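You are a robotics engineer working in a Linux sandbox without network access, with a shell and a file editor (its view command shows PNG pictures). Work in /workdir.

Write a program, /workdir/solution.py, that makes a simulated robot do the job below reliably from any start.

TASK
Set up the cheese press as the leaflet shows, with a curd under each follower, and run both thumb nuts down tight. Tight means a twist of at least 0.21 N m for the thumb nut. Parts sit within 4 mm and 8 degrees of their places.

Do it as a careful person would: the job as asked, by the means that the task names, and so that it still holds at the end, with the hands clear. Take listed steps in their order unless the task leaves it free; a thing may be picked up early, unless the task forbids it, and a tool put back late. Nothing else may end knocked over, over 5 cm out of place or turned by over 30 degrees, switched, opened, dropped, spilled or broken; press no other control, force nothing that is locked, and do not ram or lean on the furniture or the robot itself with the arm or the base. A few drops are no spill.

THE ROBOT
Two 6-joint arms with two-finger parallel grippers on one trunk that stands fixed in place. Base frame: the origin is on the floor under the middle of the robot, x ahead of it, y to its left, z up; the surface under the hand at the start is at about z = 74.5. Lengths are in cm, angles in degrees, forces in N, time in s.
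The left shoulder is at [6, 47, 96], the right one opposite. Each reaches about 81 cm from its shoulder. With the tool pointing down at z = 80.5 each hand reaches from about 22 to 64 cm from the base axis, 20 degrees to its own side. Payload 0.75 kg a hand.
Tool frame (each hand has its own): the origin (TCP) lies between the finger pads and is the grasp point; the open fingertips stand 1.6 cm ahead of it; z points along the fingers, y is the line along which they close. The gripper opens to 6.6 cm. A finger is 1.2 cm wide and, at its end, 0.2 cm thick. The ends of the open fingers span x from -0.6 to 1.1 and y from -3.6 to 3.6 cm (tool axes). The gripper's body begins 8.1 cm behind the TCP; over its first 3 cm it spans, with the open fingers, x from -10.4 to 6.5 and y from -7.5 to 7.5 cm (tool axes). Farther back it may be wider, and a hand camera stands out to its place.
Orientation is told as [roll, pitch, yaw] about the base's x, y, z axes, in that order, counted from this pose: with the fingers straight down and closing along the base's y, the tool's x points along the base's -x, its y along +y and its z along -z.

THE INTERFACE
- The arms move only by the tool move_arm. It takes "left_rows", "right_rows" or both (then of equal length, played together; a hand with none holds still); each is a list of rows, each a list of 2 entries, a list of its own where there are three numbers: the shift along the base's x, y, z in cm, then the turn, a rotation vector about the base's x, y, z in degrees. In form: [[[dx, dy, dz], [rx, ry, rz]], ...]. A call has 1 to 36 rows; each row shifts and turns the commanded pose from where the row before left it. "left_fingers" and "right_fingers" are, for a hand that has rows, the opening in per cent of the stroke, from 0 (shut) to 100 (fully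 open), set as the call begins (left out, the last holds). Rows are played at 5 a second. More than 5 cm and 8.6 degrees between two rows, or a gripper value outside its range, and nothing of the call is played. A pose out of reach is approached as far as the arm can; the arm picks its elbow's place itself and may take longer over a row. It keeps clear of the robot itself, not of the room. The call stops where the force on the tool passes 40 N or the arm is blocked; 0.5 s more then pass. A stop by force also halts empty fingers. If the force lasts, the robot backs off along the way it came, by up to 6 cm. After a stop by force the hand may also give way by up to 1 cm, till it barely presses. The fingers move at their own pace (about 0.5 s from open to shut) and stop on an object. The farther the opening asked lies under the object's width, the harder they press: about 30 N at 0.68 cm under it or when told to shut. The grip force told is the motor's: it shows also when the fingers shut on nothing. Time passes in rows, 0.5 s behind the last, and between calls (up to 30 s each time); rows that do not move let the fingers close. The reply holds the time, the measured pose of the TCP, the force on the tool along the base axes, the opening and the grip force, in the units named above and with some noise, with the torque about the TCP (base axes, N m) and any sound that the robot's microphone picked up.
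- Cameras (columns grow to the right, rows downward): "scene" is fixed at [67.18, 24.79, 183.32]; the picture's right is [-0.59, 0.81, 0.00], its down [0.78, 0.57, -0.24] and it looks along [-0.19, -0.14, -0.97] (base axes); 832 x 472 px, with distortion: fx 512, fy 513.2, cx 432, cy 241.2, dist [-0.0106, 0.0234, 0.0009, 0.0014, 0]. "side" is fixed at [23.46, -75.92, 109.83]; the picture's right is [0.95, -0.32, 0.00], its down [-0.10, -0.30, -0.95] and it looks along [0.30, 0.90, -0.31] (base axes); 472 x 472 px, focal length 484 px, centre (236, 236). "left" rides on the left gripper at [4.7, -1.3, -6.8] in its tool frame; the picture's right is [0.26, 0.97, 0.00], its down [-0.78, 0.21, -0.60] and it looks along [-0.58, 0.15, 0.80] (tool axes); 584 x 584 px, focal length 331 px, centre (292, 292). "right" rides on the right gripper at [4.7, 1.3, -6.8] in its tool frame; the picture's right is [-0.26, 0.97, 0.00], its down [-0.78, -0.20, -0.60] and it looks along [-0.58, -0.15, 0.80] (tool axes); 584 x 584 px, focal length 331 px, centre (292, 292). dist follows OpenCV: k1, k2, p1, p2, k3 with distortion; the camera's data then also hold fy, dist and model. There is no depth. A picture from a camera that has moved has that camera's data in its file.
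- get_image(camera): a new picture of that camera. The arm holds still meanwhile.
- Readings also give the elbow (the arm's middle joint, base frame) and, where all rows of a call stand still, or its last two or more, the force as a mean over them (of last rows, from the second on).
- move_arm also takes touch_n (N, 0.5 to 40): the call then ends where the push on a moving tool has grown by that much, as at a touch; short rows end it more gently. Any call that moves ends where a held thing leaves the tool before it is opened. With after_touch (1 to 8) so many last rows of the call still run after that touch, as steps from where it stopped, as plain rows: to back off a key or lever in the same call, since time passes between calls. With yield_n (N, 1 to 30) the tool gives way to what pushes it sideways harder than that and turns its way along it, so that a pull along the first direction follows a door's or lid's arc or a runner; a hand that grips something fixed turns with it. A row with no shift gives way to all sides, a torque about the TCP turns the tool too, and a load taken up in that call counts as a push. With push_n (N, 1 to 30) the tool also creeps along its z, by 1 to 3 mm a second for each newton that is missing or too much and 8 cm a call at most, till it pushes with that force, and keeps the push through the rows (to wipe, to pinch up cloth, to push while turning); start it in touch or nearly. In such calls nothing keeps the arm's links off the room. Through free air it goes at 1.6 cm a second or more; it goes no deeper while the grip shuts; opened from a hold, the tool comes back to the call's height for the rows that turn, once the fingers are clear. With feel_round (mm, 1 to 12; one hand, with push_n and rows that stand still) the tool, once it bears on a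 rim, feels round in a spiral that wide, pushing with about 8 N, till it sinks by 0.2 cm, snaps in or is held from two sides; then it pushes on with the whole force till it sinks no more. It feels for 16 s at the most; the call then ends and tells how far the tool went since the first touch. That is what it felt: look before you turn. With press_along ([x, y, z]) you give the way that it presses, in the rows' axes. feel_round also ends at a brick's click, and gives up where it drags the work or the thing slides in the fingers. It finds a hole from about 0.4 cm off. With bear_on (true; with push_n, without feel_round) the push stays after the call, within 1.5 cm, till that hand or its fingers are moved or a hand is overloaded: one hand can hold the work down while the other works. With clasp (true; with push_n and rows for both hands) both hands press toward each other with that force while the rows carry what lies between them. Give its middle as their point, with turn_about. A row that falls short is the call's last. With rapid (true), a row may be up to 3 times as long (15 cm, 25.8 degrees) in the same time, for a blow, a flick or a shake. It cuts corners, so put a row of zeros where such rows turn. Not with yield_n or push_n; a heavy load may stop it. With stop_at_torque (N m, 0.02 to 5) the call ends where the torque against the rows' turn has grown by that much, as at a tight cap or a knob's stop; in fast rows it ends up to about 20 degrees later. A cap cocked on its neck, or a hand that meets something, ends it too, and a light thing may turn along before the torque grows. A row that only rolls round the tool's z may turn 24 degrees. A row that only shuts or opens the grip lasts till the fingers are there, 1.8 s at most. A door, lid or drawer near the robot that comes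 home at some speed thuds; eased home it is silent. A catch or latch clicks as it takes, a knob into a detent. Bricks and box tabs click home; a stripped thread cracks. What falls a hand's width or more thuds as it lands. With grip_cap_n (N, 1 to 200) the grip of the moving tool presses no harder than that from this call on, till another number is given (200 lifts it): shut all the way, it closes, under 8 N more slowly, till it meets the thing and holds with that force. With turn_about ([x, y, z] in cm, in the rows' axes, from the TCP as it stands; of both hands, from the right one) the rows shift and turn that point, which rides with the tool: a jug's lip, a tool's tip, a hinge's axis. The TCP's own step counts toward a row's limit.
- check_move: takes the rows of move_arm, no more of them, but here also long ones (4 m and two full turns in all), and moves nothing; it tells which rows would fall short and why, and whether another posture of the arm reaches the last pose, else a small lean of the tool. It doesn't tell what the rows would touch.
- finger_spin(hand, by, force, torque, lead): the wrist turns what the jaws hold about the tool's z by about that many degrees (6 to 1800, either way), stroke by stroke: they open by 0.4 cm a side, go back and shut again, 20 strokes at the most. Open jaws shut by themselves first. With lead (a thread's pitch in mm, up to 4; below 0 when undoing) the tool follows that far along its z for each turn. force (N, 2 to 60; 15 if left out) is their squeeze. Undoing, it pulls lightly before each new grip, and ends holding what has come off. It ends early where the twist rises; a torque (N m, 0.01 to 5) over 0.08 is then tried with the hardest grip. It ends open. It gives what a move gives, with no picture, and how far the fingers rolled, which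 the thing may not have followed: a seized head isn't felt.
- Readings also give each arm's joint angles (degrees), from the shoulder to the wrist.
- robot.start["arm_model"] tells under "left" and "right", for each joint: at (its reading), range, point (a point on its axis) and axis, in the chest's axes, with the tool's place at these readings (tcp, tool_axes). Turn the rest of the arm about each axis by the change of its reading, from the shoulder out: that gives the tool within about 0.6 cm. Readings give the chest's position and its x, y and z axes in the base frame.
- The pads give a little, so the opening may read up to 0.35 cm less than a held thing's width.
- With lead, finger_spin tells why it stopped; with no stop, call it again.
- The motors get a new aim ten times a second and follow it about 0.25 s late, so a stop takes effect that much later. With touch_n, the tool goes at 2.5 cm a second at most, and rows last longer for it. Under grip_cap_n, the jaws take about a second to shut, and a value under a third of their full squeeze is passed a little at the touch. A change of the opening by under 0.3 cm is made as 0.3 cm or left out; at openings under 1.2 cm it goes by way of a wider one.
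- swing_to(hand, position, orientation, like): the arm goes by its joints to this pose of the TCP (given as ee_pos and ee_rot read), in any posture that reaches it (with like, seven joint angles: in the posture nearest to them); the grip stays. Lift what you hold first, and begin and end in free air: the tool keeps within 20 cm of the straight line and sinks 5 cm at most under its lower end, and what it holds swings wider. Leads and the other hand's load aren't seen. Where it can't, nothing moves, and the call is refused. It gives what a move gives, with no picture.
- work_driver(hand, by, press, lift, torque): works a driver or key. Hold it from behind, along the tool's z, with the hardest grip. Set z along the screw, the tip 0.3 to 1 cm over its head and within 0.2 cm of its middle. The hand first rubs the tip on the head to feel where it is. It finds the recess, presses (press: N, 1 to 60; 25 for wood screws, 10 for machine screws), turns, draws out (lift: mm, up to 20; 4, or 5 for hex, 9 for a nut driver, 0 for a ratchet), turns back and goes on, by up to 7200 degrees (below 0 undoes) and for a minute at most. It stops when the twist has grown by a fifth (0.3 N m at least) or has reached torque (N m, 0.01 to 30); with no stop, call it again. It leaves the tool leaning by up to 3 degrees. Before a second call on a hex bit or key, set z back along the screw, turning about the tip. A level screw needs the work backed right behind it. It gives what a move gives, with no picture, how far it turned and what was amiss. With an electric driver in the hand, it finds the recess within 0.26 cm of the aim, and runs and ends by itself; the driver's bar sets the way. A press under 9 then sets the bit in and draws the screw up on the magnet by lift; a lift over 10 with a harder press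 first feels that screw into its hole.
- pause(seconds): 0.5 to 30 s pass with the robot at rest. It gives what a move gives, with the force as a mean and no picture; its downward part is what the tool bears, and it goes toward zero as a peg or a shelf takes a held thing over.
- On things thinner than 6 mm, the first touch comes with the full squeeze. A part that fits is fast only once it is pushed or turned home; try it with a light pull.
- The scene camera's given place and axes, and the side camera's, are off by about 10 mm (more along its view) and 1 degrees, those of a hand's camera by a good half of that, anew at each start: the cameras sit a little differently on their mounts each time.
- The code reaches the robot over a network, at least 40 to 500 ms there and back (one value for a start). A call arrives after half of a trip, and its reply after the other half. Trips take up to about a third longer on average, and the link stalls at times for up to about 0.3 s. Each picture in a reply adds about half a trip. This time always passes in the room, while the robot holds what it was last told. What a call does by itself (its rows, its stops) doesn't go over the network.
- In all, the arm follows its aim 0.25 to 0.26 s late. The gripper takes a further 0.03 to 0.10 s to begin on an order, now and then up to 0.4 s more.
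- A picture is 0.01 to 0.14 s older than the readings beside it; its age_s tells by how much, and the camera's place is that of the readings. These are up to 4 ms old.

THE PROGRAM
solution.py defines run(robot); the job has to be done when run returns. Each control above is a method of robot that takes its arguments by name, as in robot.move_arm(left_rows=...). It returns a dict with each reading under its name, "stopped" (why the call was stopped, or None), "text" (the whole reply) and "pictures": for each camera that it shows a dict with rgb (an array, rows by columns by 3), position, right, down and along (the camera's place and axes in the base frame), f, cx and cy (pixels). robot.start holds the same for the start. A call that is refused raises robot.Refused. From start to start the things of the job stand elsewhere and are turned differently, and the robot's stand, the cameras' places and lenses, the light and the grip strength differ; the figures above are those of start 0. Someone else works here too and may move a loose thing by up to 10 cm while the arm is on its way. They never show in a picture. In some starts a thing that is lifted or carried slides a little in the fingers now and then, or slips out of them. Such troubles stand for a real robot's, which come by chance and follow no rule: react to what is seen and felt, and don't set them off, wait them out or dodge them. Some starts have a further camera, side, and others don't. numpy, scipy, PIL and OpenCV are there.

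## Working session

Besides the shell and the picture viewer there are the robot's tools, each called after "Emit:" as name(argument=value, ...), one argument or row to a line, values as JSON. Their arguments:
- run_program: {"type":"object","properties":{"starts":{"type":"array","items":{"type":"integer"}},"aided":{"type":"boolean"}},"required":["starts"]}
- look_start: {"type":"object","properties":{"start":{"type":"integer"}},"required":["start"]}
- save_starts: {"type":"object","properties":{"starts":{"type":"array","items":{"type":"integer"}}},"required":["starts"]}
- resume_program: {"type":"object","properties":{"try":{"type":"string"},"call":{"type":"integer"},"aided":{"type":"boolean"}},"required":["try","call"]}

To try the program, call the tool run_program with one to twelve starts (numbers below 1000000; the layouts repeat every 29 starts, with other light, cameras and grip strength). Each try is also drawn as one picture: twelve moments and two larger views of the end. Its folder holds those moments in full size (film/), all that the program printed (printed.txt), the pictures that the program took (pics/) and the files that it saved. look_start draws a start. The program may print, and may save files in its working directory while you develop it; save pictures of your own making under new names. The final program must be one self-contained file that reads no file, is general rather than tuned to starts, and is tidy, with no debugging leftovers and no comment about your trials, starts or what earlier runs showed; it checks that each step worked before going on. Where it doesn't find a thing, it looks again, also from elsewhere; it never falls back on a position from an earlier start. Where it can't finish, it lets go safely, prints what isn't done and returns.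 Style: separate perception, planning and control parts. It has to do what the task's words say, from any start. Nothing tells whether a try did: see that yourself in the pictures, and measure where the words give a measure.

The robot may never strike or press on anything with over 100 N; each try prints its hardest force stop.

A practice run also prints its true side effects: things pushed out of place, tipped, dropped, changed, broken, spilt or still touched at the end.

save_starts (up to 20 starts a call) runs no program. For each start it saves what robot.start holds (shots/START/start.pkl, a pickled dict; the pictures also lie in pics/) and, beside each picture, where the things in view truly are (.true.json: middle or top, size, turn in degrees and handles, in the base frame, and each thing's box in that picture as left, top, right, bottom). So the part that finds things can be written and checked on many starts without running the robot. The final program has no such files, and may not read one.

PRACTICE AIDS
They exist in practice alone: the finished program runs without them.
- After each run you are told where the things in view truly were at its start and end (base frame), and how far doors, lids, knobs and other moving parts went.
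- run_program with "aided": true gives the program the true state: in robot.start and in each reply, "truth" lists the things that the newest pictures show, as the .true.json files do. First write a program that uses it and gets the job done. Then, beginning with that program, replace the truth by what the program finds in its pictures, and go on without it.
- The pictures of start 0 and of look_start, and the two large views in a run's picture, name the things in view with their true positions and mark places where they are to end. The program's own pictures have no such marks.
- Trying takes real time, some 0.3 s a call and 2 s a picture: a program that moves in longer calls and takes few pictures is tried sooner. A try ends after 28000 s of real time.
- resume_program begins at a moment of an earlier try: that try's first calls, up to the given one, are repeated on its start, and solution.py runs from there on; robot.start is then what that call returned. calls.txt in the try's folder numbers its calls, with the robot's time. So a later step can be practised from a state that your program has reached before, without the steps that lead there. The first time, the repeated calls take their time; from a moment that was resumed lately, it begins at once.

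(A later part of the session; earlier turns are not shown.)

```bash
cd /workdir; cat src/30_search.py
```

```text
def tone(rgb):
    """Colours as red over green, green over blue and brightness, all as logarithms."""
    return np.log(rgb.astype(np.float32) + 8) @ np.float32([[1, 0, 1 / 3], [-1, 1, 1 / 3], [0, -1, 1 / 3]])


def trust_map(view):
    """For each pixel, how well it shows the table: 0 behind the fingers and far away."""
    pixels = np.stack(np.meshgrid(*[(np.arange(73) + 0.5) * side / 73 for side in view.size]), -1).reshape(-1, 2)
    rays = unit(np.c_[(pixels - view.centre) / view.f, np.ones(len(pixels))]) @ view.camera.R.T
    trust = np.clip(2.5 * (-rays[:, 2] - 0.4), 0, 1) * ~view.behind_fingers(view.camera.p + 30 * rays)
    trust = cv2.erode(np.float32(trust).reshape(73, 73), np.ones((3, 3)))
    return cv2.resize(trust, view.rgb.shape[1::-1])


class Relief:
    """The edges and tones of many views, gathered in layers of cells over the table.

    Only what truly lies in a cell looks alike from all sides, so only that adds up there.
    """

    CELL, LAYER, LAYERS = 0.25, 0.5, 17
    CORNER, SIZE = vec(16, -68, TABLE_Z), (264, 544)

    def __init__(self, views):
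        sums = np.zeros((self.LAYERS, *self.SIZE[::-1], 6), np.float32)
        for view in views:
            image = np.dstack([cv2.GaussianBlur(view.rgb.astype(np.float32), (0, 0), 1.1), trust_map(view)])
            for k, layer in enumerate(sums):
                flat = view.flatten(image, self.CORNER + Z * k * self.LAYER, self.CELL, self.SIZE)
                trust = cv2.erode(flat[..., 3], np.ones((3, 3)))
                left, top, width, height = cv2.boundingRect(np.uint8(trust > 0))
                if width > 2 and height > 2:
                    window = np.s_[top:top + height, left:left + width]
                    layer[window] += self.evidence(flat[window][..., :3]) * trust[window][..., None]
        self.seen = sums[2, ..., 5].copy()
        self.tones = sums[..., 2:5] / (sums[..., 5:] + 1e-6)
        self.edges = np.array([[cv2.GaussianBlur(layer[..., i] / (layer[..., 5] + 0.7), (0, 0), 0.7) for i in (0, 1)] for layer in sums])

    @staticmethod
    def evidence(rgb):
        """For each cell: its edge as cosine and sine of twice its direction, its tone, and 1."""
        seamless = cv2.morphologyEx(rgb, cv2.MORPH_CLOSE, np.ones((3, 3)))
        dx, dy = (cv2.Sobel(seamless, -1, *order, scale=0.25) for order in ((1, 0), (0, 1)))
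        xx, yy, xy = (np.einsum("...c,...c->...", a, b) for a, b in ((dx, dx), (dy, dy), (dx, dy)))
        strength = xx + yy + 25.0 ** 2
        return np.dstack([(yy - xx) / strength, -2 * xy / strength, tone(rgb), np.ones_like(xx)])

    def table(self):
        """The outline of the table's top, as far as its tone is seen."""
        tones, seen = cv2.blur(self.tones[0], (7, 7)), self.seen > 0.7
        usual = np.median(tones[seen & (tones[..., 0] > np.median(tones[seen][:, 0]))], axis=0)
        alike = cv2.morphologyEx(np.uint8(seen & (norm((tones - usual) / (0.17, 0.22, 0.6)) < 1)), cv2.MORPH_OPEN, np.ones((9, 9)))
        _, patch_of, sizes, _ = cv2.connectedComponentsWithStats(alike)
        large = sizes[:, cv2.CC_STAT_AREA] > 0.25 * sizes[1:, cv2.CC_STAT_AREA].max()
        return ConvexHull(np.argwhere(large[patch_of] & (alike > 0))[:, ::-1] * self.CELL + self.CORNER[:2])

    def outline_scores(self, kind, pose):
        """For each cell, how well the edges agree with a part at pose, shifted there.

        Edges along it and across it must both agree, so that the table's seams cannot pass for a part.
        """
        eye = Z * (TABLE_Z + 200)
        points, tangents = kind.shape.edges(pose.local(eye))
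        points, tangents = pose(points), tangents @ pose.R.T
        keep = np.flatnonzero(~Thing(kind, pose).hides(eye, points) & (points[:, 2] < TABLE_Z + self.LAYER * (self.LAYERS - 1)))
        cells = np.rint((points - Z * TABLE_Z) / (self.CELL, self.CELL, self.LAYER)).astype(int)
        lengthwise = np.abs(tangents[keep] @ pose.R[:, 0]) > 0.7
        (width, height), scores = self.SIZE, np.zeros((2, *self.SIZE[::-1]), np.float32)
        for score, group in zip(scores, (keep[lengthwise], keep[~lengthwise])):
            group = group[::len(group) // 45 + 1]
            for (i, j, k), (x, y, _) in zip(cells[group], tangents[group].tolist()):
                edges = self.edges[max(k, 0), :, max(j, 0):height + min(j, 0), max(i, 0):width + min(i, 0)]
                score[max(-j, 0):height + min(-j, 0), max(-i, 0):width + min(-i, 0)] += (x * x - y * y) * edges[0] + 2 * x * y * edges[1]
            score /= len(group) + 1
        return 0.75 * scores.min(0) + 0.25 * scores.max(0)

    def darkness(self, kind, pose, layer):
        """For each cell, how much darker than its surroundings a part at pose would be there."""
        cells = np.int32(np.rint(pose(kind.shape.skin)[:, :2] / self.CELL))
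        half = np.abs(cells).max() + 7
        inside = cv2.fillConvexPoly(np.zeros((2 * half + 1,) * 2, np.float32), cv2.convexHull(cells + half), 1)
        round_it = cv2.dilate(inside, np.ones((13, 13))) - cv2.dilate(inside, np.ones((3, 3)))
        return cv2.filter2D(self.tones[layer, ..., 2], -1, round_it / round_it.sum() - inside / inside.sum())

    def holes(self, pose):
        """For each cell, how clearly both holes of a bar at pose would show there as dark spots."""
        brightness = self.tones[int((pose.p[2] + BAR.shape.height - TABLE_Z) / self.LAYER + 0.5), ..., 2]
        spots = cv2.dilate(cv2.blur(brightness, (9, 9)) - cv2.blur(brightness, (3, 3)), np.ones((3, 3))) * (self.seen > 2)
        step = np.rint(ROD_X * pose.R[:2, 0] / self.CELL).astype(int)
        return np.clip(np.minimum(*(np.roll(spots, end * step, (1, 0)) for end in ENDS)), 0, 0.5)

    def proposals(self, kind, known):
        """Poses for a part of this kind at different places, away from the known things, the likeliest first."""
        taken = np.zeros(self.SIZE[::-1], np.uint8)
        for thing in known:
            if thing.kind is not BOARD or kind is BOARD:
                cells = (thing.pose(thing.shape.skin) - self.CORNER)[:, :2] / self.CELL
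                cv2.fillConvexPoly(taken, cv2.convexHull(np.int32(cells)), 1)
        barred = cv2.dilate(taken, np.ones((7, 7))) + 0.15 * np.maximum(2 - self.seen, 0)
        best, which = np.full(taken.shape, -9, np.float32), np.zeros(taken.shape, int)
        poses, penalties = kind.resting_poses(), {}
        for k, pose in enumerate(poses):
            layer = int((pose(kind.core)[2] - TABLE_Z) / self.LAYER + 0.5)
            if layer not in penalties:
                misses = norm((cv2.blur(self.tones[layer], (5, 5)) - np.float32(kind.tone)) / np.float32(kind.spread))
                penalties[layer] = 0.02 * np.minimum(misses, 5) ** 2 + barred
            scores = self.outline_scores(kind, pose) - penalties[layer] - 0.03 * (pose.tilt > 10)
            if kind in (BAR, SPRING, NUT):
                scores += 0.6 * np.minimum(self.darkness(kind, pose, layer), 0.5)
            if kind is BAR:
                scores += 0.4 * self.holes(pose)
            which[scores > best] = k
            best = np.maximum(best, scores)
        while True:
            _, score, _, cell = cv2.minMaxLoc(best)
            if score < -0.1:
                return
            yield poses[which[cell[::-1]]].shifted(self.CORNER * (1, 1, 0) + self.CELL * vec(*cell, 0))
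            cv2.circle(best, cell, 8, -9, -1)


GLIMPSED, SEEN, SURE = 0.2, 0.3, 0.45


def best_views(views, thing, count=6):
    """The views that show most of a thing from nearest."""
    points = thing.pose(thing.shape.skin[::len(thing.shape.skin) // 25 + 1])
    worth = [view.shows(points).mean() / norm(view.camera.p - thing.middle) for view in views]
    return [views[i] for i in np.argsort(worth)[::-1][:count] if worth[i] > 0.3 * max(worth)]


def polish(kind, pose, views, others, doubt=0.6, patience=10, guess=None):
    """Fits a part from a pose and from many round it, since edges that lie close can mislead a fit."""
    def worth(entry):
        return entry[1] - (guess.surprise(entry[0]) if guess else 0)

    best = fit(kind, pose, views, others, doubt, guess)
    x, y, z = extent = np.ptp(kind.shape.skin, axis=0)
    turn, shift = np.minimum(16, 100 / vec(max(y, z), max(x, z), max(x, y))), np.where(extent >= extent.max(), 0.7, 0.35)
    dice, idle = np.random.default_rng(len(views)), 0
    while idle < (patience if best[1] > 0.62 else 2.5 * patience):
        change = dice.normal(0, [*shift, *turn]) * (dice.random(6) < 0.55) * (0.4 if guess else 1.2)
        start = best[0] @ Pose(change[:3]).turned(change[3:], kind.shape.middle)
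        trial = fit(kind, start, views, others, 0.15 if guess else 0.5, guess)
        idle = 0 if worth(trial) > worth(best) + 0.02 else idle + 1
        best = max(best, trial, key=worth)
    return best


def straighten(kind, pose, support, views, others):
    """Stands a fitted part level, unless the views clearly tell of a tilt."""
    middle = kind.shape.middle
    if pose.tilt < 15:
        R = swing(pose.axis, Z) @ pose.R
        guess = Guess(Pose(pose(middle) - R @ middle, R), 0.5, (0.2, 0.2, 8), middle)
        straight = polish(kind, guess.pose, views, others, 0.4, 2, guess)
        if straight[1] > support - 0.05:
            return straight[0], min(straight[1], support)
    return pose, support


def plausible(thing, known):
    """Whether a thing rests on the table or on another without cutting into any."""
    gaps = [thing.pose(thing.shape.skin)[:, 2].min() - TABLE_Z, *map(thing.gap, known)]
    return -0.45 < min(gaps) < (1.2 if thing.kind is BAR else 0.7)


def other_ways(kind, pose):
    """Other poses in which a part may lie at the same place."""
    middle = pose(kind.shape.middle)
    if kind.period < OBLONG:
        return [Pose(middle - R @ kind.shape.middle, R) for R in kind.attitudes()]
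    leans = np.minimum(22, 140 / np.ptp(kind.shape.skin, axis=0)[[1, 0, 2]])
    poses = [level_pose(pose.p, pose.yaw) @ Pose().turned(leans * (a, b, 0), kind.shape.middle)
             for a in (-1, 0, 1) for b in (-1, 0, 1)]
    poses = [way.shifted(Z * (TABLE_Z + lift - way(kind.shape.skin)[:, 2].min())) for way in poses for lift in (0, 0.9)]
    return poses + [pose.turned(Z * turn).shifted(aside * pose.R[:, 1]) for aside in (-1.3, 0, 1.3) for turn in (-6, 0, 6)]


def identify(kind, pose, views, known):
    """The thing of this kind that fits the views best near a pose, however it is turned there."""
    thing, loose = Thing(kind, pose), kind not in (BASE, BOARD, LEAFLET)
    views = best_views(views, thing)
    fits = [fit(kind, pose, views, known, 0.7)]
    if loose and fits[0][1] < SURE:
        fits += [fit(kind, way, views, known, 0.7) for way in other_ways(kind, pose)]
    pose, support = max(fits, key=lambda entry: entry[1])
    thing.pose, thing.support = polish(kind, pose, views, known, patience=8 if loose and support > 0.2 else 2)
    if loose and thing.support > SEEN:
        pose, thing.support = straighten(kind, kind.squared(thing.pose), thing.support, views, known)
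        thing.pose = kind.squared(pose)
    return thing if thing.support > SEEN and len(views) > 1 and plausible(thing, known) else None


def search(kind, count, views, relief, known):
    """Up to count things of a kind that the views show apart from the known ones."""
    found = []
    for pose in itertools.islice(relief.proposals(kind, known), count + 7):
        sure = [thing for thing in found if thing.support > SURE]
        if len(sure) >= count:
            break
        if all(thing.distance(pose(kind.shape.middle)) > 1 for thing in sure):
            found += filter(None, [identify(kind, pose, views, known)])
        found.sort(key=lambda thing: -thing.support)
        found = [a for k, a in enumerate(found) if all(norm(a.middle - b.middle) > a.shape.radius for b in found[:k])]
    return found[:count]


def fittings(boards, bar):
    """What is fixed on the boards: the rests on the one by the bar, pins on the other."""
    boards = sorted(boards, key=lambda board: norm(board.middle - bar.middle))
    return [Thing(kind, BOARD.nearest(board.pose, level_pose(0 * Z, -90))) for kind, board in zip((RESTS, PINS), boards)]


def refit(thing, guess, views, others, need, fixed=False):
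    """Measures a known thing anew and tells whether it finds the support that it needs.

    Unless it is fixed in the press, it is also sought in poses that the guess does not expect.
    """
    kind = thing.kind
    fits = [polish(kind, guess.pose, views, others, guess.doubt, 3, guess)]
    if not fixed:
        pose = kind.nearest(polish(kind, guess.pose, views, others, 0.7, 3)[0], guess.pose)
        fits.append(fit(kind, pose, views, others, 0.05, Guess(pose, 0.1, 1, guess.pivot)))
    pose, thing.support = max(fits, key=lambda entry: entry[1] - guess.surprise(entry[0]))
    if thing.support > need:
        thing.pose = pose
    return thing.support > need


def confirm(thing, views, things, need=SEEN):
    """Whether a thing is about where it was."""
    others = [other for other in things if other is not thing]
    return refit(thing, Guess.resting(thing, 0.6), best_views(views, thing), others, need)


def find_base_again(base, views, relief, things):
    """Measures the base, wherever it is now, and returns where it was."""
    before = base.pose
    if not confirm(base, views, things):
        for found in search(BASE, 1, views, relief, []):
            base.pose = BASE.nearest(found.pose, before)
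    return before


def review(scene, seats, views, relief):
    """Brings the parts in the scene and in the seats up to date with the views."""
    seated = [seat.part for seat in seats]
    for thing in [thing for thing in scene.things if thing.kind in KINDS[3:] and thing not in seated]:
        if not confirm(thing, views, scene.things, SURE):
            scene.things.remove(thing)
    for k, seat in reversed(list(enumerate(seats))[1:]):
        if seat.part and not any(later.covers(seat) for later in seats[k + 1:]):
            if not (confirm(seat.part, views, scene.things) and seat.holds(seat.part)):
                scene.things.remove(seat.part)
                seat.part = None
    for kind in scene.lacks():
        scene.things += search(kind, kind.count - len(scene.of(kind)), views, relief, scene.things)
    for seat in [seat for seat in seats if not seat.part]:
        if not seat.host.part:
            break
        there = Thing(seat.kind, seat.pose)
        if seat.kind in scene.lacks() and confirm(there, views, scene.things, SURE):
            scene.things.append(there)
        seat.part = next(filter(seat.holds, scene.of(seat.kind)), None)
```

```bash
cd /workdir; cat src/40_planning.py src/45_base.py
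```

```text
# ======================================================================================
# PLANNING: room, grasps, routes and places
# ======================================================================================

class Setback(Exception):
    """A step has not worked; it may work when it is tried again."""


class Scene:
    """The table and the things that stand on it."""

    def __init__(self, table, things):
        self.table, self.things = table, things

    def of(self, kind):
        return [thing for thing in self.things if thing.kind is kind]

    def without(self, *things):
        return Scene(self.table, [thing for thing in self.things if thing not in things])

    def lacks(self):
        """The kinds of part of which some have not been found."""
        return [kind for kind in KINDS if kind is not LEAFLET and len(self.of(kind)) < kind.count]

    def inset(self, points):
        """How far points lie inside the table's edge."""
        return -(points[..., :2] @ self.table.equations[:, :2].T + self.table.equations[:, 2]).max(-1)

    def clearance(self, points, reach=3.0, floor=TABLE_Z):
        """How far points are from the table and from all things, up to reach."""
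        flat = points.reshape(-1, 3)
        room, low, high = np.minimum(flat[:, 2] - floor, reach), flat.min(0), flat.max(0)
        for thing in self.things:
            skin = thing.pose(thing.shape.skin)
            first, last = skin.min(0) - reach, skin.max(0) + reach
            if np.all(first < high) and np.all(last > low):
                near = np.flatnonzero(flat[:, 2] < last[2])
                near = near[np.all((flat[near] > first) & (flat[near] < last), axis=1)]
                room[near] = np.minimum(room[near], thing.distance(flat[near]))
        return room.reshape(points.shape[:-1])

    def crowding(self, tools, opening):
        """A cost for how near the hand comes to anything at these poses; infinite if too near."""
        points, needs = Hand.points(opening)
        share = (self.clearance(np.array([tool(points) for tool in tools])) / needs).min()
        return np.inf if share < 1 else 0.8 * max(0, 2.4 - share) ** 2


def strain(eye, tool):
    """A cost for how awkward a pose is for an arm; infinite out of reach."""
    q = eye.told_joints(tool)
    if not eye.kinematics.allows(q):
        return np.inf
    excess = vec(55 - q[2], abs(q[3]) - 40, 35 - q[4], q[4] - 105, abs(q[5]) - 110, 180 - tool.tilt)
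    return float(np.sum((np.maximum(excess, 0) / (18, 70, 14, 12, 60, 28)) ** 2))


def cheapest(options, surcharge):
    """Of options (cost, value), the best once each value's surcharge has been added."""
    best = np.inf, None
    for cost, value in sorted(options, key=lambda option: option[0]):
        if cost >= best[0]:
            break
        best = min(best, (cost + surcharge(value), value), key=lambda option: option[0])
    return best


class Grip:
    """How the fingers take a kind of part.

    They close along its y at point, where it is width thick, with their tips depth beyond it and
    play to spare. The tool may be pitched about that line and, less safely, be rolled about the
    part's x or take hold one of slides along it. A soft part gives by give.
    """

    def __init__(self, point, depth, width, play, force, pitch, roll=0, step=15, headings=(0,), across=Hand.PAD_X, slides=(0,), give=0.0):
        self.point, self.depth, self.width, self.force, self.give = vec(*point), depth, width, force, give
        self.opening, self.pad = min(width + play, Hand.OPEN), vec(across, 0, Hand.TIP - depth)
        choices = itertools.product(headings, range(-pitch, pitch + 1, step), range(-roll, roll + 1, 5), slides)
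        self.grasps = sorted((Grasp(self, *four) for four in choices), key=lambda grasp: grasp.risk)


class Grasp:
    """One attitude of the tool on a part. Its holds are (cost, the tool's pose in the part's frame)."""

    def __init__(self, grip, heading, pitch, roll, slide):
        R = rotation(X * roll) @ rotation(Z * heading) @ Hand.DOWN @ rotation(Y * pitch)
        self.risk = (roll / 12) ** 2 + (slide / 3) ** 2
        self.hold = Pose(grip.point + X * slide - R @ grip.pad, R)
        overlap = grip.depth + min(0, 0.5 - grip.width / 2 * np.sin(np.radians(abs(roll))))
        self.holds = [(12 * (min(grip.depth, 0.6) - min(overlap - back, 0.6)) ** 2 + abs(back), self.hold.backed(back))
                      for back in np.arange(-0.6, 0.5, 0.15) if 0.05 < overlap - back < grip.depth + 0.01]


GRIPS = {
    BASE: Grip((ROD_X, 0, 10.8), 0.9, 2.0, 1.8, 30, 75, headings=range(0, 360, 15)),
    PAN: Grip((0, 4.36, 0.95), 0.45, 0.2, 1.7, 30, 60, 30, 10, headings=(0, 180)),
    MOLD: Grip((0, 2.95, 5.1), 0.8, 0.3, 1.8, 20, 45, headings=(0, 180)),
    CURD: Grip((0, 0, 3.1), 0.6, 5.3, 1.3, 3, 60, step=10, give=0.6),
    FOLLOWER: Grip((0, 0, 3.2), 1.2, 2.6, 1.6, 30, 60),
    BAR: Grip((0, 0, 0.8), 0.55, 3.38, 1.2, 30, 50, 45, 10, slides=(0, -2, 2, -4, 4, -6, 6, -7.5, 7.5, -9, 9)),
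    SPRING: Grip((0, 0, 1.7), 0.6, 1.9, 1.3, 20, 60),
    NUT: Grip((0, 0, 1.1), 0.7, 3.0, 1.4, 30, 60, headings=(7.5, 22.5, 37.5), across=0),
}
LOOK_BACK, HOVER, RELEASE = 7.0, 3.0, 0.8
NUT_TRAVEL, PITCH, TIGHT = 0.76, 0.125, 0.21
NUT_RUN = 360 * NUT_TRAVEL / PITCH


class Seat:
    """Where a part belongs: at an offset from the part in another seat, its host, or from the origin.

    The part meets the first edge entry above that place. The tool may lean by lean at most.
    run is the angle by which a nut has been turned down there.
    """

    def __init__(self, kind, host, offset, entry, lean=90):
        self.kind, self.host, self.offset, self.entry, self.lean = kind, host, offset, entry, lean
        self.part, self.run = None, 0.0

    @property
    def pose(self):
        """The part's level pose there, right under the mouth through which it goes in."""
        place = self.offset if self.host is None else self.host.part.pose @ self.offset
        return level_pose(place(Z * self.entry) - Z * self.entry, place.yaw)

    def holds(self, thing):
        """Whether a thing sits here. A nut may be anywhere on its thread; a curd need not be round."""
        pose, slack = self.kind.nearest(thing.pose, self.pose), 3 if self.kind is CURD else 1
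        off = self.pose.local(pose(self.kind.shape.middle)) - self.kind.shape.middle
        turn = abs(wrap(pose.yaw - self.pose.yaw)) if self.kind.period == OBLONG else 0
        height = max(off[2], -off[2] - NUT_TRAVEL * (self.kind is NUT))
        return max(norm(off[:2]) / 0.38, height / 0.45, max(pose.tilt, turn) / 6) < slack

    def is_blocked_by(self, thing):
        """Whether a thing lies in this place or in the way into it."""
        return any(thing.gap(Thing(self.kind, self.pose.shifted(Z * up))) < -0.1 for up in np.arange(0, self.entry + 0.5, 0.5))

    def covers(self, earlier):
        """Whether there is a part here that lies over the part in an earlier seat."""
        return self.part and norm((self.pose.p - earlier.pose.p)[:2]) < max(self.kind.shape.radius, earlier.kind.shape.radius)

    def release(self, hold):
        """How high above its place the part is let go, so that the fingers stay off a bare top or a mold's rim."""
        lowest = hold(Hand.points(GRIPS[self.kind].width + RELEASE)[0])[:, 2].min()
        if self.host is None:
            return max(0, 0.2 - lowest)
        return max(0, self.entry + 0.3 - lowest) if self.kind is CURD else 0


def leaflet_seats(base):
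    """The seats of the press in the leaflet's order, the base's own first."""
    def pair(kind, host, x, z, entry, **options):
        return [Seat(kind, host, Pose((end * x, 0, z)), entry, **options) for end in ENDS]

    stand = Seat(BASE, None, base.pose, 0)
    stand.part = base
    pan = Seat(PAN, stand, Pose(Z * DECK), 0.92)
    molds = pair(MOLD, stand, RING_X, DECK + PAN_FLOOR, 0.9)
    curd_top = MOLD_FLOOR + CURD.shape.height
    curds = [Seat(CURD, mold, Pose(Z * MOLD_FLOOR), MOLD.shape.height - MOLD_FLOOR) for mold in molds]
    followers = [Seat(FOLLOWER, mold, Pose(Z * curd_top), MOLD.shape.height - curd_top) for mold in molds]
    knob_top = DECK + PAN_FLOOR + curd_top + FOLLOWER.shape.height
    bar, bar_top = Seat(BAR, stand, Pose(Z * knob_top), ROD_TOP - knob_top), knob_top + BAR.shape.height
    springs = pair(SPRING, stand, ROD_X, bar_top, ROD_TOP - bar_top)
    return [stand, pan, *molds, *curds, *followers, bar, *springs, *pair(NUT, stand, ROD_X, ROD_TOP - 0.45, 0.45, lean=6)]


class Take:
    """A way for the arm with this eye to take a thing: hold is the tool's pose in the frame thing.pose @ turn."""

    def __init__(self, cost, eye, thing, turn, hold, risk):
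        self.cost, self.eye, self.thing, self.turn, self.hold, self.risk = cost, eye, thing, turn, hold, risk

    @property
    def tool(self):
        return self.thing.pose @ self.turn @ self.hold


def find_takes(scene, eyes, thing, spread=8):
    """For each grasp the best way to take a thing, as far as it costs at most spread more than the best of all."""
    def surcharge(take):
        way = [take.tool.backed(back) for back in (0, 0.7, 1.5, 3, 5, LOOK_BACK)]
        lifted = way[0].shifted(2 * Z)
        if np.isinf(strain(take.eye, way[0]) + strain(take.eye, way[-1]) + strain(take.eye, lifted)):
            return np.inf
        return scene.without(thing).crowding(way + [lifted], grip.opening) + scene.crowding(way[-1:], Hand.OPEN)

    grip, turns, takes, limit = GRIPS[thing.kind], thing.kind.symmetries(), [], np.inf
    for grasp, eye in itertools.product(grip.grasps, [eye for eye in eyes if norm(thing.middle - eye.kinematics.shoulder) < 88]):
        if grasp.risk < limit:
            costs = [grasp.risk + strain(eye, thing.pose @ turn @ grasp.hold) for turn in turns]
            cost, take = cheapest([(a + b, Take(0, eye, thing, turn, hold, grasp.risk))
                                   for a, turn in zip(costs, turns) for b, hold in grasp.holds if a + b < limit], surcharge)
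            if take:
                take.cost, limit = cost, min(limit, cost + spread)
                takes.append(take)
    return [take for take in takes if take.cost < limit]


class Carry:
    """A plan: a take, a seat, and the symmetry turn in which the part goes into it."""

    def __init__(self, cost, take=None, seat=None, turn=None):
        self.cost, self.take, self.seat, self.turn = cost, take, seat, turn


def plan_direct(scene, takes, seat):
    """The easiest carry that brings a thing straight into a seat."""
    def surcharge(option):
        take, turn = option
        way = [(seat.pose @ turn @ take.hold).shifted(Z * up) for up in np.linspace(seat.release(take.hold), seat.entry + HOVER, 6)]
        away = [way[0].backed(back) for back in (2, 4, LOOK_BACK)]
        if np.isinf(strain(take.eye, way[0]) + strain(take.eye, way[-1]) + strain(take.eye, away[-1])):
            return np.inf
        short_stroke = max(0, take.eye.told_joints(way[0])[5] + 30) / 80 if seat.host and seat.kind is NUT else 0
        return short_stroke + scene.without(take.thing).crowding(way + away, GRIPS[seat.kind].width + RELEASE)

    at_entry, turns = seat.pose.shifted(Z * seat.entry), seat.kind.symmetries(flips=False)
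    cost, option = cheapest([(take.cost + (2 * take.risk if seat.host else 0) + 1.5 * strain(take.eye, at_entry @ turn @ take.hold), (take, turn))
                             for take in takes if 180 - take.hold.tilt <= seat.lean for turn in turns], surcharge)
    return Carry(cost, option[0], seat, option[1]) if option else Carry(cost)


def free_spots(scene, thing):
    """Level poses on the table or on a board where a thing would stand clear of all others."""
    places = np.array([(x, y, TABLE_Z) for x in range(24, 64, 2) for y in range(-50, 51, 2)], float)
    for board in scene.of(BOARD):
        places[board.distance(places + 0.5 * Z) < 0, 2] += BOARD.shape.height
    foot = thing.shape.skin[::len(thing.shape.skin) // 60 + 1] * (1, 1, 0)
    loose, boards = scene.without(thing, *scene.of(BOARD)), Scene(scene.table, scene.of(BOARD))
    for yaw in range(0, OBLONG, 30) if thing.kind.period == OBLONG else (0,):
        feet = places[:, None] + level_pose(0 * Z, yaw)(foot)
        wider = places[:, None] + level_pose(0 * Z, yaw)(foot + unit(foot) * 1.2)
        even = np.ptp(np.sign(boards.clearance(wider * (1, 1, 0) + Z * (TABLE_Z + 0.5))), axis=1) == 0
        room = np.minimum(loose.clearance(feet + 1.2 * Z, 6, -np.inf).min(1), scene.inset(feet).min(1))
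        for place, gap in zip(places[even & (room > 2.5)], room[even & (room > 2.5)]):
            yield level_pose(place, yaw), gap


def plan_relay(scene, eyes, takes, seat):
    """A carry to a free spot from which the thing can better be brought into its seat."""
    def distance(eye, place):
        return norm((place - eye.kinematics.shoulder)[:2])

    takes = sorted(takes, key=lambda take: take.cost)[:20]
    first, thing, options = takes[0].eye, takes[0].thing, []
    second = min(eyes, key=lambda eye: distance(eye, seat.pose.p) - 8 * (eye is first))
    for pose, gap in free_spots(scene, thing):
        near, far = distance(first, pose.p), distance(second, pose.p)
        across = abs(np.sin(np.radians(pose.yaw - azimuth(pose.p - first.kinematics.shoulder)))) * (thing.kind.period == OBLONG)
        cost = (max(0, near - 54) / 7) ** 2 + (max(0, far - 50) / (4 if seat.lean > 20 else 2.5)) ** 2 + (max(0, 42 - min(near, far)) / 6) ** 2
        options.append((cost + 0.3 * (6 - gap) + 0.5 * across + 0.02 * norm(pose.p - thing.middle), pose))
    best, tried = Carry(np.inf), []
    for _, pose in sorted(options, key=lambda option: option[0]):
        if len(tried) >= (4 if best.take else 15):
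            break
        if all(norm(pose.p - other.p) > 5 or abs(wrap(pose.yaw - other.yaw)) > 40 for other in tried):
            tried.append(pose)
            carry = plan_direct(scene, takes, Seat(seat.kind, None, pose, 0.5))
            if carry.cost < best.cost:
                there = Thing(thing.kind, pose)
                later = Scene(scene.table, scene.without(thing).things + [there])
                carry.cost += plan_direct(later, find_takes(later, eyes, there, 3), seat).cost
                best = min(best, carry, key=lambda plan: plan.cost)
    return best


def plan_carry(scene, eyes, choices, seat):
    """The next carry that brings a thing into a seat, or nearer to it. choices: for each thing its takes."""
    best = plan_direct(scene, [take for takes in choices for take in takes], seat)
    for takes in filter(None, choices):
        if best.cost > min(take.cost for take in takes) + 7:
            relay = plan_relay(scene, eyes, takes, seat)
            relay.cost += 5
            best = min(best, relay, key=lambda plan: plan.cost)
    if best.take is None:
        raise Setback(f"no arm can bring a {seat.kind.name} to its place")
    return best


def plan_set_down(scene, take):
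    """A carry of a held thing to a free spot near by: upright if that can be, else as it hangs."""
    thing, tried = take.thing, []
    spots = sorted(free_spots(scene, thing), key=lambda spot: norm(spot[0].p - thing.middle) - 2 * spot[1])
    for pose, _ in spots:
        if len(tried) < 30 and all(norm(pose.p - other.p) > 4 or pose.yaw != other.yaw for other in tried):
            tried.append(pose)
    for pose in tried:
        carry = plan_direct(scene, [take], Seat(thing.kind, None, pose, 0.5))
        if carry.cost < 10:
            return carry
    hanging = Pose(R=thing.pose.R)
    lowest = hanging(np.vstack([thing.shape.skin, take.hold(Hand.points(Hand.OPEN)[0])]))[:, 2].min()
    hanging.p = -hanging(thing.shape.middle) * (1, 1, 0) - lowest * Z
    for pose in tried:
        if np.isfinite(strain(take.eye, level_pose(pose.p) @ hanging @ take.hold)):
            return Carry(0, take, Seat(thing.kind, None, level_pose(pose.p), 0.5), hanging)
    raise Setback(f"there is no room to set the {thing.kind.name} down")


def screwed(pose, angle):
    """A nut's pose when it has been turned down its rod by an angle."""
    return pose.turned(-Z * angle).shifted(-Z * PITCH * angle / 360)


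def plan_turning(eyes, nut):
    """The take of a nut on its rod: along the rod, with the pads on two lobes each."""
    hold = Pose(1.2 * Z, rotation(Z * 22.5) @ Hand.DOWN)
    takes = [Take(0, eye, nut, turn, hold, 0) for eye in eyes for turn in NUT.symmetries()]
    for take in takes:
        take.cost = strain(take.eye, take.tool) + strain(take.eye, take.tool.backed(LOOK_BACK))
        take.cost += abs(take.eye.told_joints(take.tool)[5] + 90) / 200
    best = min(takes, key=lambda take: take.cost)
    if np.isinf(best.cost):
        raise Setback("no arm reaches the thumb nut")
    return best


def span(a, b):
    """How far the hand's farthest parts go between two tool poses, roughly."""
    return max(norm(a.p - b.p), norm(rotation_vector(a.R @ b.R.T)) / 2.2)


def plan_route(scene, eye, start, goal, opening, load=()):
    """Joint readings from start to goal between which the hand and its load pass everything.

    The room that is asked for grows with the distance from both ends, and so does the height.
    """
    points, needs = Hand.points(opening)
    points, needs = np.vstack([points, np.reshape(load, (-1, 3))]), np.r_[needs, np.full(len(load), 0.1)]

    def measure(tools):
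        world = np.array([tool(points) for tool in tools])
        return (scene.clearance(world) - needs).min(1), world[..., 2].min(1) - TABLE_Z

    def detours(q):
        tool = eye.tool(q)
        inward = unit((eye.kinematics.shoulder - tool.p) * (1, 1, 0))
        for up, back in ((4, 0), (8, 0), (13, 0), (18, 0), (23, 0), (2, 7), (7, 9), (15, 13)):
            joints = (eye.told_joints(tool.shifted(up * Z + (back + more) * inward)) for more in range(0, 14, 2))
            yield from itertools.islice(filter(eye.kinematics.allows, joints), 1)

    ends = [eye.tool(start), eye.tool(goal)]
    end_room, end_height = measure(ends)
    stations = [start, goal, *detours(start), *detours(goal)]
    tools = [eye.tool(q) for q in stations]

    @functools.cache
    def shortfall(a, b):
        count = int(span(tools[a], tools[b]) / 1.2) + 2
        way = [eye.tool(q) for q in np.linspace(stations[a], stations[b], count)]
        room, height = measure(way)
        gone = np.array([[tool.p - end.p for end in ends] for tool in way])
        return max((np.minimum((end_room - 0.2 + 0.15 * norm(gone)).min(1), 1.3) - room).max(),
                   0.3 * (np.minimum((end_height - 1.5 + 0.6 * norm(gone[..., :2])).min(1), 8) - height).max())

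    ways = [(0, *vias, 1) for count in (0, 1, 2) for vias in itertools.permutations(range(2, len(stations)), count)]
    options = [(sum(span(tools[a], tools[b]) + 3 for a, b in zip(way, way[1:])), way) for way in ways]
    _, way = cheapest(options, lambda way: 150 * max(0, *map(shortfall, way, way[1:])))
    if max(map(shortfall, way, way[1:])) > 0.8:
        raise Setback("there is no free way for the arm")
    return [stations[i] for i in way]


STATIONS = ((32, 20, 98, 0, 0, 0), (27, 0, 98, 0, -52, 0), (36, 0, 98, 0, 137, 0), (40, 16, 98, 5, -50, 0), (50, 18, 99, 10, -85, 0),
            (50, 22, 99, 28, 50, 10), (57, 27, 98, 10, -10, -15), (59, 40, 98, 8, 60, 0), (55, 54, 99, 3, 90, 10),
            (44, 54, 98, 0, 20, 18), (34, 44, 102, -8, 10, -15), (42, 36, 108, 15, 55, 0), (47, 34, 98, -12, -25, 0))


def survey_poses(kinematics, lap):
    """Tool poses from which an arm's camera sees its half of the table; each lap has others.

    The right arm is half a lap ahead of the left, so that the two stay apart.
    """
    side, dice = np.sign(kinematics.shoulder[1]), np.random.default_rng(lap)
    stations = np.array(STATIONS, float) + (lap > 0) * dice.uniform((-3, -3, 0, 0, -25, -6), (1, 3, 2, 8, 15, 6), (len(STATIONS), 6))
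    stations = np.roll(stations * (1, side, 1, 1, side, side), 0 if side > 0 else -7, axis=0)
    return [kinematics.facing(station[:3], *station[3:]) for station in stations]


def rest_pose(kinematics):
    """Where a hand waits, out of the other's way."""
    return kinematics.facing(vec(33, kinematics.shoulder[1], 101))


def base_awkwardness(eyes, poses):
    """For poses of the base, how badly the arms reach its rods and the places of its molds."""
    places = np.array([pose(np.outer((-ROD_X, ROD_X, -RING_X, RING_X, 0), X)) for pose in poses])
    reach = np.array([norm((places - eye.kinematics.shoulder)[..., :2]) for eye in eyes])
    nuts = reach[..., :2].min(0)
    cost = ((np.maximum(nuts - 49, 0) / 3) ** 2).sum(1) + 100 * (nuts.max(1) > 55.5)
    cost += ((np.maximum(reach[..., 2:] - 52, 0) / 5) ** 2).sum((0, 2))
    return cost + ((np.maximum(reach[..., :2] - 60, 0) / 8) ** 2).sum((0, 2))


def base_goals(scene, eyes, base):
    """Poses on the bare table at which the press can be worked on, the best first."""
    poses = [level_pose((x, y, base.pose.p[2]), base.pose.yaw + turn)
             for x in np.arange(27, 47, 1.0) for y in np.arange(-14, 15, 1.0) for turn in range(-90, 91, 10)]
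    cost = base_awkwardness(eyes, poses)
    cost += [0.01 * abs(wrap(pose.yaw - base.pose.yaw)) + 0.02 * norm(pose.p - base.pose.p) for pose in poses]
    order = np.argsort(cost)[:4000]
    rim = BASE.shape.solids[0].rim(0.1, 0.6, 1.0)[0]
    rims = np.array([poses[i](rim) for i in order])
    rest = scene.without(base)
    room = rest.clearance(rims, 5, -np.inf).min(1)
    parts = rest.without(*scene.of(BOARD)).clearance(rims + Z, 5, -np.inf).min(1)
    covers = [any(np.all(np.abs(poses[i].local(thing.middle))[:2] < (12, 7)) for thing in rest.things) for i in order]
    inset = scene.inset(rims).min(1)
    cost = cost[order] + 0.3 * (5 - parts) ** 2 + np.maximum(2.5 - np.minimum(room, inset), 0) ** 2
    cost[(room < 1.2) | (inset < 1.0) | covers] = np.inf
    return [poses[order[i]] for i in np.argsort(cost) if cost[i] < 100]


def base_way(start, goal, lift, count):
    """Poses of the base from start to goal, lift above them; it turns mostly on the second half."""
    shares = np.linspace(0, 1, count)
    shares = shares ** 2 * (3 - 2 * shares)
    return [Pose(start.toward(goal, share).p + Z * lift, start.toward(goal, share ** 1.5).R) for share in shares]


def plan_base_move(scene, eyes, base):
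    """A goal for the base, how high to lift it, and for each arm the tool's pose in the base's frame."""
    rest, grip, tried = scene.without(base), GRIPS[BASE], []
    for goal in base_goals(scene, eyes, base):
        if len(tried) >= 25:
            break
        if any(norm(goal.p - other.p) < 2.5 and abs(wrap(goal.yaw - other.yaw)) < 15 for other in tried):
            continue
        tried.append(goal)
        underside = box_points((-11.7, -6.5, 0), (11.7, 6.5, 0.1), 0.8)
        underside = np.vstack([underside, underside + 2.4 * Z])
        for lift in (2.5, 4, 5.5, 7, 8.5, 10):
            way = base_way(base.pose, goal, lift, 16)
            if rest.clearance(np.array([pose(underside) for pose in way])).min() > 1.4:
                break
        way = [base.pose, *way[::3], goal]
        plans = []
        for turns in itertools.permutations(BASE.symmetries()):
            cost, tools = two_hands(scene, eyes, base, way, [[turn @ grasp.hold for grasp in grip.grasps] for turn in turns])
            plans.append((cost, tools))
        cost, tools = min(plans, key=lambda plan: plan[0])
        if cost < 16 + len(tried):
            return goal, lift, tools
    raise Setback("the base cannot be brought within reach")


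def two_hands(scene, eyes, base, way, choices):
    """The cheapest pair of holds with which both arms can follow the base along a way."""
    def costs(eye, hold):
        for pose in (way[0], way[-1], *way[1:-1]):
            yield strain(eye, pose @ hold)
        for pose in (way[0], way[-1]):
            yield strain(eye, (pose @ hold).backed(LOOK_BACK))

    def worst(eye, hold):
        finite = list(itertools.takewhile(np.isfinite, costs(eye, hold)))
        return max(finite) if len(finite) == len(way) + 2 else np.inf

    def surcharge(pair):
        if min(Hand.SHAPE.distance(pair[0].local(pair[1].backed(back)(Hand.BODY))).min() for back in (-LOOK_BACK, 0, LOOK_BACK)) < 3:
            return np.inf
        ends = [(way[0] @ hold).backed(back) for hold in pair for back in (0, 2, 4, LOOK_BACK)]
        along = [pose @ hold for pose in way for hold in pair]
        return scene.crowding(ends, GRIPS[BASE].opening) + scene.without(base).crowding(along, GRIPS[BASE].opening)

    options = [sorted(((worst(eye, hold), hold) for hold in holds), key=lambda option: option[0])[:15] for eye, holds in zip(eyes, choices)]
    return cheapest([(a[0] + b[0], (a[1], b[1])) for a, b in itertools.product(*options)], surcharge)
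```

```bash
cd /workdir; cat src/50_control.py
```

```text
# ======================================================================================
# CONTROL: the arms, and the skills made of their moves
# ======================================================================================

class Arm:
    """One arm: what it reads, where it truly is, and the commands that its friction asks for."""

    FRICTION = np.array([(0.17, 0.25, 0.0, 0.2, 0.1, 0.2), (-0.12, -0.7, -0.6, -0.15, -0.15, -0.1)])
    FRICTION_BY_LOAD = np.array([(0, -0.55, 0, 0, 0, 0), (0, -1.85, 0, 0, 0, 0)])
    SHOULDER, ROLL_END = np.eye(6)[1], 160

    def __init__(self, hand, start):
        self.hand = hand
        self.kinematics = Kinematics((6, 47 if hand == "left" else -47, 96))
        self.load = self.hold = None
        self.read(start)
        self.command = self.kinematics.pose(self.told)
        self.eye = HandEye(self.kinematics, self.command.inverse() @ told_camera(start["pictures"][hand]))
        self.friction = self.FRICTION.copy()

    def read(self, reply):
        R = Rotation.from_euler("xyz", reply[self.hand + "_ee_rot"], degrees=True).as_matrix()
        self.opening = reply[self.hand + "_width"]
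        self.stand_at(self.kinematics.joints(Pose(reply[self.hand + "_ee_pos"], R @ Hand.DOWN)))

    def stand_at(self, told):
        self.told = told
        if self.load:
            self.load.pose = self.tool @ self.hold.inverse()

    @property
    def tool(self):
        return self.eye.tool(self.told)

    def leads(self, q):
        """How far the command must be from each joint at q to turn it up, and to turn it down."""
        return self.friction + self.FRICTION_BY_LOAD * Kinematics.leverage(q)

    def resting_leads(self, q):
        """The leads between which the joints stay at q."""
        up, down = self.leads(q)
        return (up + down) / 2 + np.outer(ENDS, np.abs(up - down) / 8)

    def commands(self, path):
        """Commands for a path of joint readings, in which each joint that moves is led by its friction.

        Returns the poses, the joint angles of the last one, and a pose in which the arm then rests.
        """
        lead = np.clip(self.kinematics.joints(self.command) - self.told, *self.resting_leads(self.told))
        poses = []
        for before, q in zip([self.told] + path, path):
            lead = np.select((q - before > 0.01, q - before < -0.01), self.leads(q), lead)
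            poses.append(self.kinematics.pose(q + lead))
        return poses, q + lead, self.kinematics.pose(q + np.clip(lead, *self.resting_leads(q)))

    def rows(self, poses):
        rows = []
        for pose in poses:
            shift, turn = pose.p - self.command.p, rotation_vector(pose.R @ self.command.R.T)
            parts = int(max(norm(shift) / 4.9, norm(turn) / 8.4)) + 1
            rows += [[(shift / parts).tolist(), (turn / parts).tolist()]] * parts
            self.command = pose
        return rows

    def learn_friction(self, before, way, aim):
        """Takes the lag that a free move has left behind its aim as the lead of the next."""
        ways = np.outer((1, -1), way)
        errors, moved = aim - self.told - self.leads(self.told), (self.told - before) * np.sign(way) > 0.1
        self.friction += np.where(ways > 0.01, 0.5, 0.3) * np.sum(errors * (moved & (ways > 0.01)), axis=0)
        self.friction += errors * (~moved & (ways > 0.08) & (errors * way > 0))

    def line(self, goal, step=2.5):
        """Joint readings along a straight way that starts and ends gently."""
        return [self.eye.told_joints(self.tool.toward(goal, share)) for share in eased(span(self.tool, goal) / step)]

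    def through(self, stations, step):
        """Joint readings along a route, slowing down at each of its stations."""
        return [a + share * (b - a) for a, b in zip(stations, stations[1:])
                for share in eased(max(span(self.eye.tool(a), self.eye.tool(b)), np.abs(b - a).max() / 2.2) / step)]

    def miss(self, q, goal, points):
        """How far points of the tool and its attitude are off at q. Up and down count less."""
        tool = self.eye.tool(q)
        sinking = unit(self.eye.tool(q + self.SHOULDER)(points) - tool(points))
        off = tool(points) - goal(points)
        off -= 0.7 * sinking * np.sum(off * sinking, axis=1, keepdims=True)
        return np.r_[off.ravel() / len(points) ** 0.5, 0.025 * rotation_vector(tool.R @ goal.R.T)]

    def nudge(self, goal, points):
        """The step toward a near goal that promises most, given that each joint that moves lands a little off."""
        now = self.miss(self.told, goal, points)
        slopes = np.array([(self.miss(self.told + 0.1 * e, goal, points) - now) / 0.1 for e in np.eye(6)]).T
        options = []
        for chosen in itertools.product((0, 1), repeat=6):
            J = slopes * chosen
            step = -np.linalg.solve(J.T @ J + 1e-4 * np.eye(6), J.T @ now)
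            options.append((np.sum((now + J @ step) ** 2) + np.sum((0.11 * J) ** 2) + 2e-4 * sum(chosen), step))
        return min(options, key=lambda option: option[0])[1]


def eased(length):
    """Shares of a way, length steps long at full speed, that starts and ends gently."""
    shares = np.linspace(0, 1, int(1.25 * length) + 3)[1:]
    return 0.5 * shares + 0.5 * shares ** 2 * (3 - 2 * shares)


class Rig:
    """Both arms and the calls to the robot."""

    STILL = [[0, 0, 0], [0, 0, 0]]

    def __init__(self, robot):
        self.robot, self.reply = robot, robot.start
        self.arms = [Arm(hand, robot.start) for hand in HANDS]
        self.eyes = [arm.eye for arm in self.arms]

    def call(self, name, **arguments):
        self.reply = getattr(self.robot, name)(**arguments)
        for arm in self.arms:
            arm.read(self.reply)
        return self.reply

    def play(self, paths, free=True, **options):
        """Moves arms along paths of joint readings; free says that they end touching nothing."""
        before, aims, rows = {arm: arm.told for arm in paths}, {}, {}
        for arm, path in paths.items():
            poses, aims[arm], resting = arm.commands(path)
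            rows[arm] = arm.rows(poses + poses[-1:] * 2 + [resting])
        length = max(len(own) for own in rows.values())
        for first in range(0, length, 36):
            part = {arm.hand + "_rows": (own + [self.STILL] * (length - len(own)))[first:first + 36] for arm, own in rows.items()}
            stopped = self.call("move_arm", **part, **options)["stopped"]
            if stopped:
                self.anchor(*paths)
                raise Setback(f"a move was {stopped}")
        for arm, path in paths.items() if free else ():
            if np.abs(path[-1] - arm.told).max() > 6:
                self.anchor(arm)
                raise Setback(f"the {arm.hand} arm has not got where it was sent")
            last_leg = path[-1] - ([before[arm]] + path)[max(0, len(path) - 4)]
            arm.learn_friction(before[arm], np.where(last_leg * (path[-1] - before[arm]) > 0, last_leg, 0), aims[arm])

    def anchor(self, *arms):
        """Names the commanded pose outright, as rows only tell its changes and a stop loses track of it."""
        for arm in arms:
            arm.command = arm.kinematics.pose(arm.told + arm.leads(arm.told).mean(0))
            angles = Rotation.from_matrix(arm.command.R @ Hand.DOWN).as_euler("xyz", degrees=True)
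            try:
                self.call("swing_to", hand=arm.hand, position=arm.command.p.tolist(), orientation=angles.tolist(),
                          like=self.reply[arm.hand + "_joint angles"])
            except self.robot.Refused:
                arm.command = arm.kinematics.pose(arm.told)

    def roll(self, arm, by, opening, force=200, pace=23.5, **options):
        """Sets the fingers, then turns the hand about its axis, by pace in a row. Returns the twist against the turn."""
        count, axis = int(abs(by) / pace) + 1, arm.command.axis
        rows = [self.STILL] + [[[0, 0, 0], (axis * by / count).tolist()]] * count
        arm.command = arm.command.turned(axis * by)
        self.call("move_arm", **{arm.hand + "_rows": rows, arm.hand + "_fingers": 100 * opening / Hand.OPEN}, grip_cap_n=force, **options)
        return -np.sign(by) * (axis @ self.reply[arm.hand + "_moment"])

    def move(self, arm, goal, step=2.0, **options):
        self.play({arm: arm.line(goal, step)}, **options)

    def settle(self, arm, goal, points, tolerance):
        """Nudges an arm until points of its tool are where they would be at the goal."""
        for _ in range(6):
            step = arm.nudge(goal, points)
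            if norm(arm.miss(arm.told, goal, points)[:-3]) < tolerance or not step.any():
                break
            self.play({arm: [arm.told + step]})

    def press(self, arm, fall):
        """Lowers an arm by its shoulder alone, so that no other joint leaves its place."""
        rate = arm.tool.p[2] - arm.eye.tool(arm.told + Arm.SHOULDER).p[2]
        self.play({arm: [arm.told + share * fall / rate * Arm.SHOULDER for share in (0.25, 0.5, 0.75, 1)]}, free=False)

    def fingers(self, arms, opening, force=200):
        """Sets the opening of the hands; 0 shuts them with that force."""
        arguments = {arm.hand + "_rows": [self.STILL] for arm in arms}
        arguments.update({arm.hand + "_fingers": float(min(100 * opening / Hand.OPEN, 100)) for arm in arms})
        self.call("move_arm", **arguments, grip_cap_n=force)

    def look(self, arm):
        view = View(self.robot.get_image(camera=arm.hand)["pictures"][arm.hand], arm.eye, arm.opening)
        arm.stand_at(view.joints)
        return view
```

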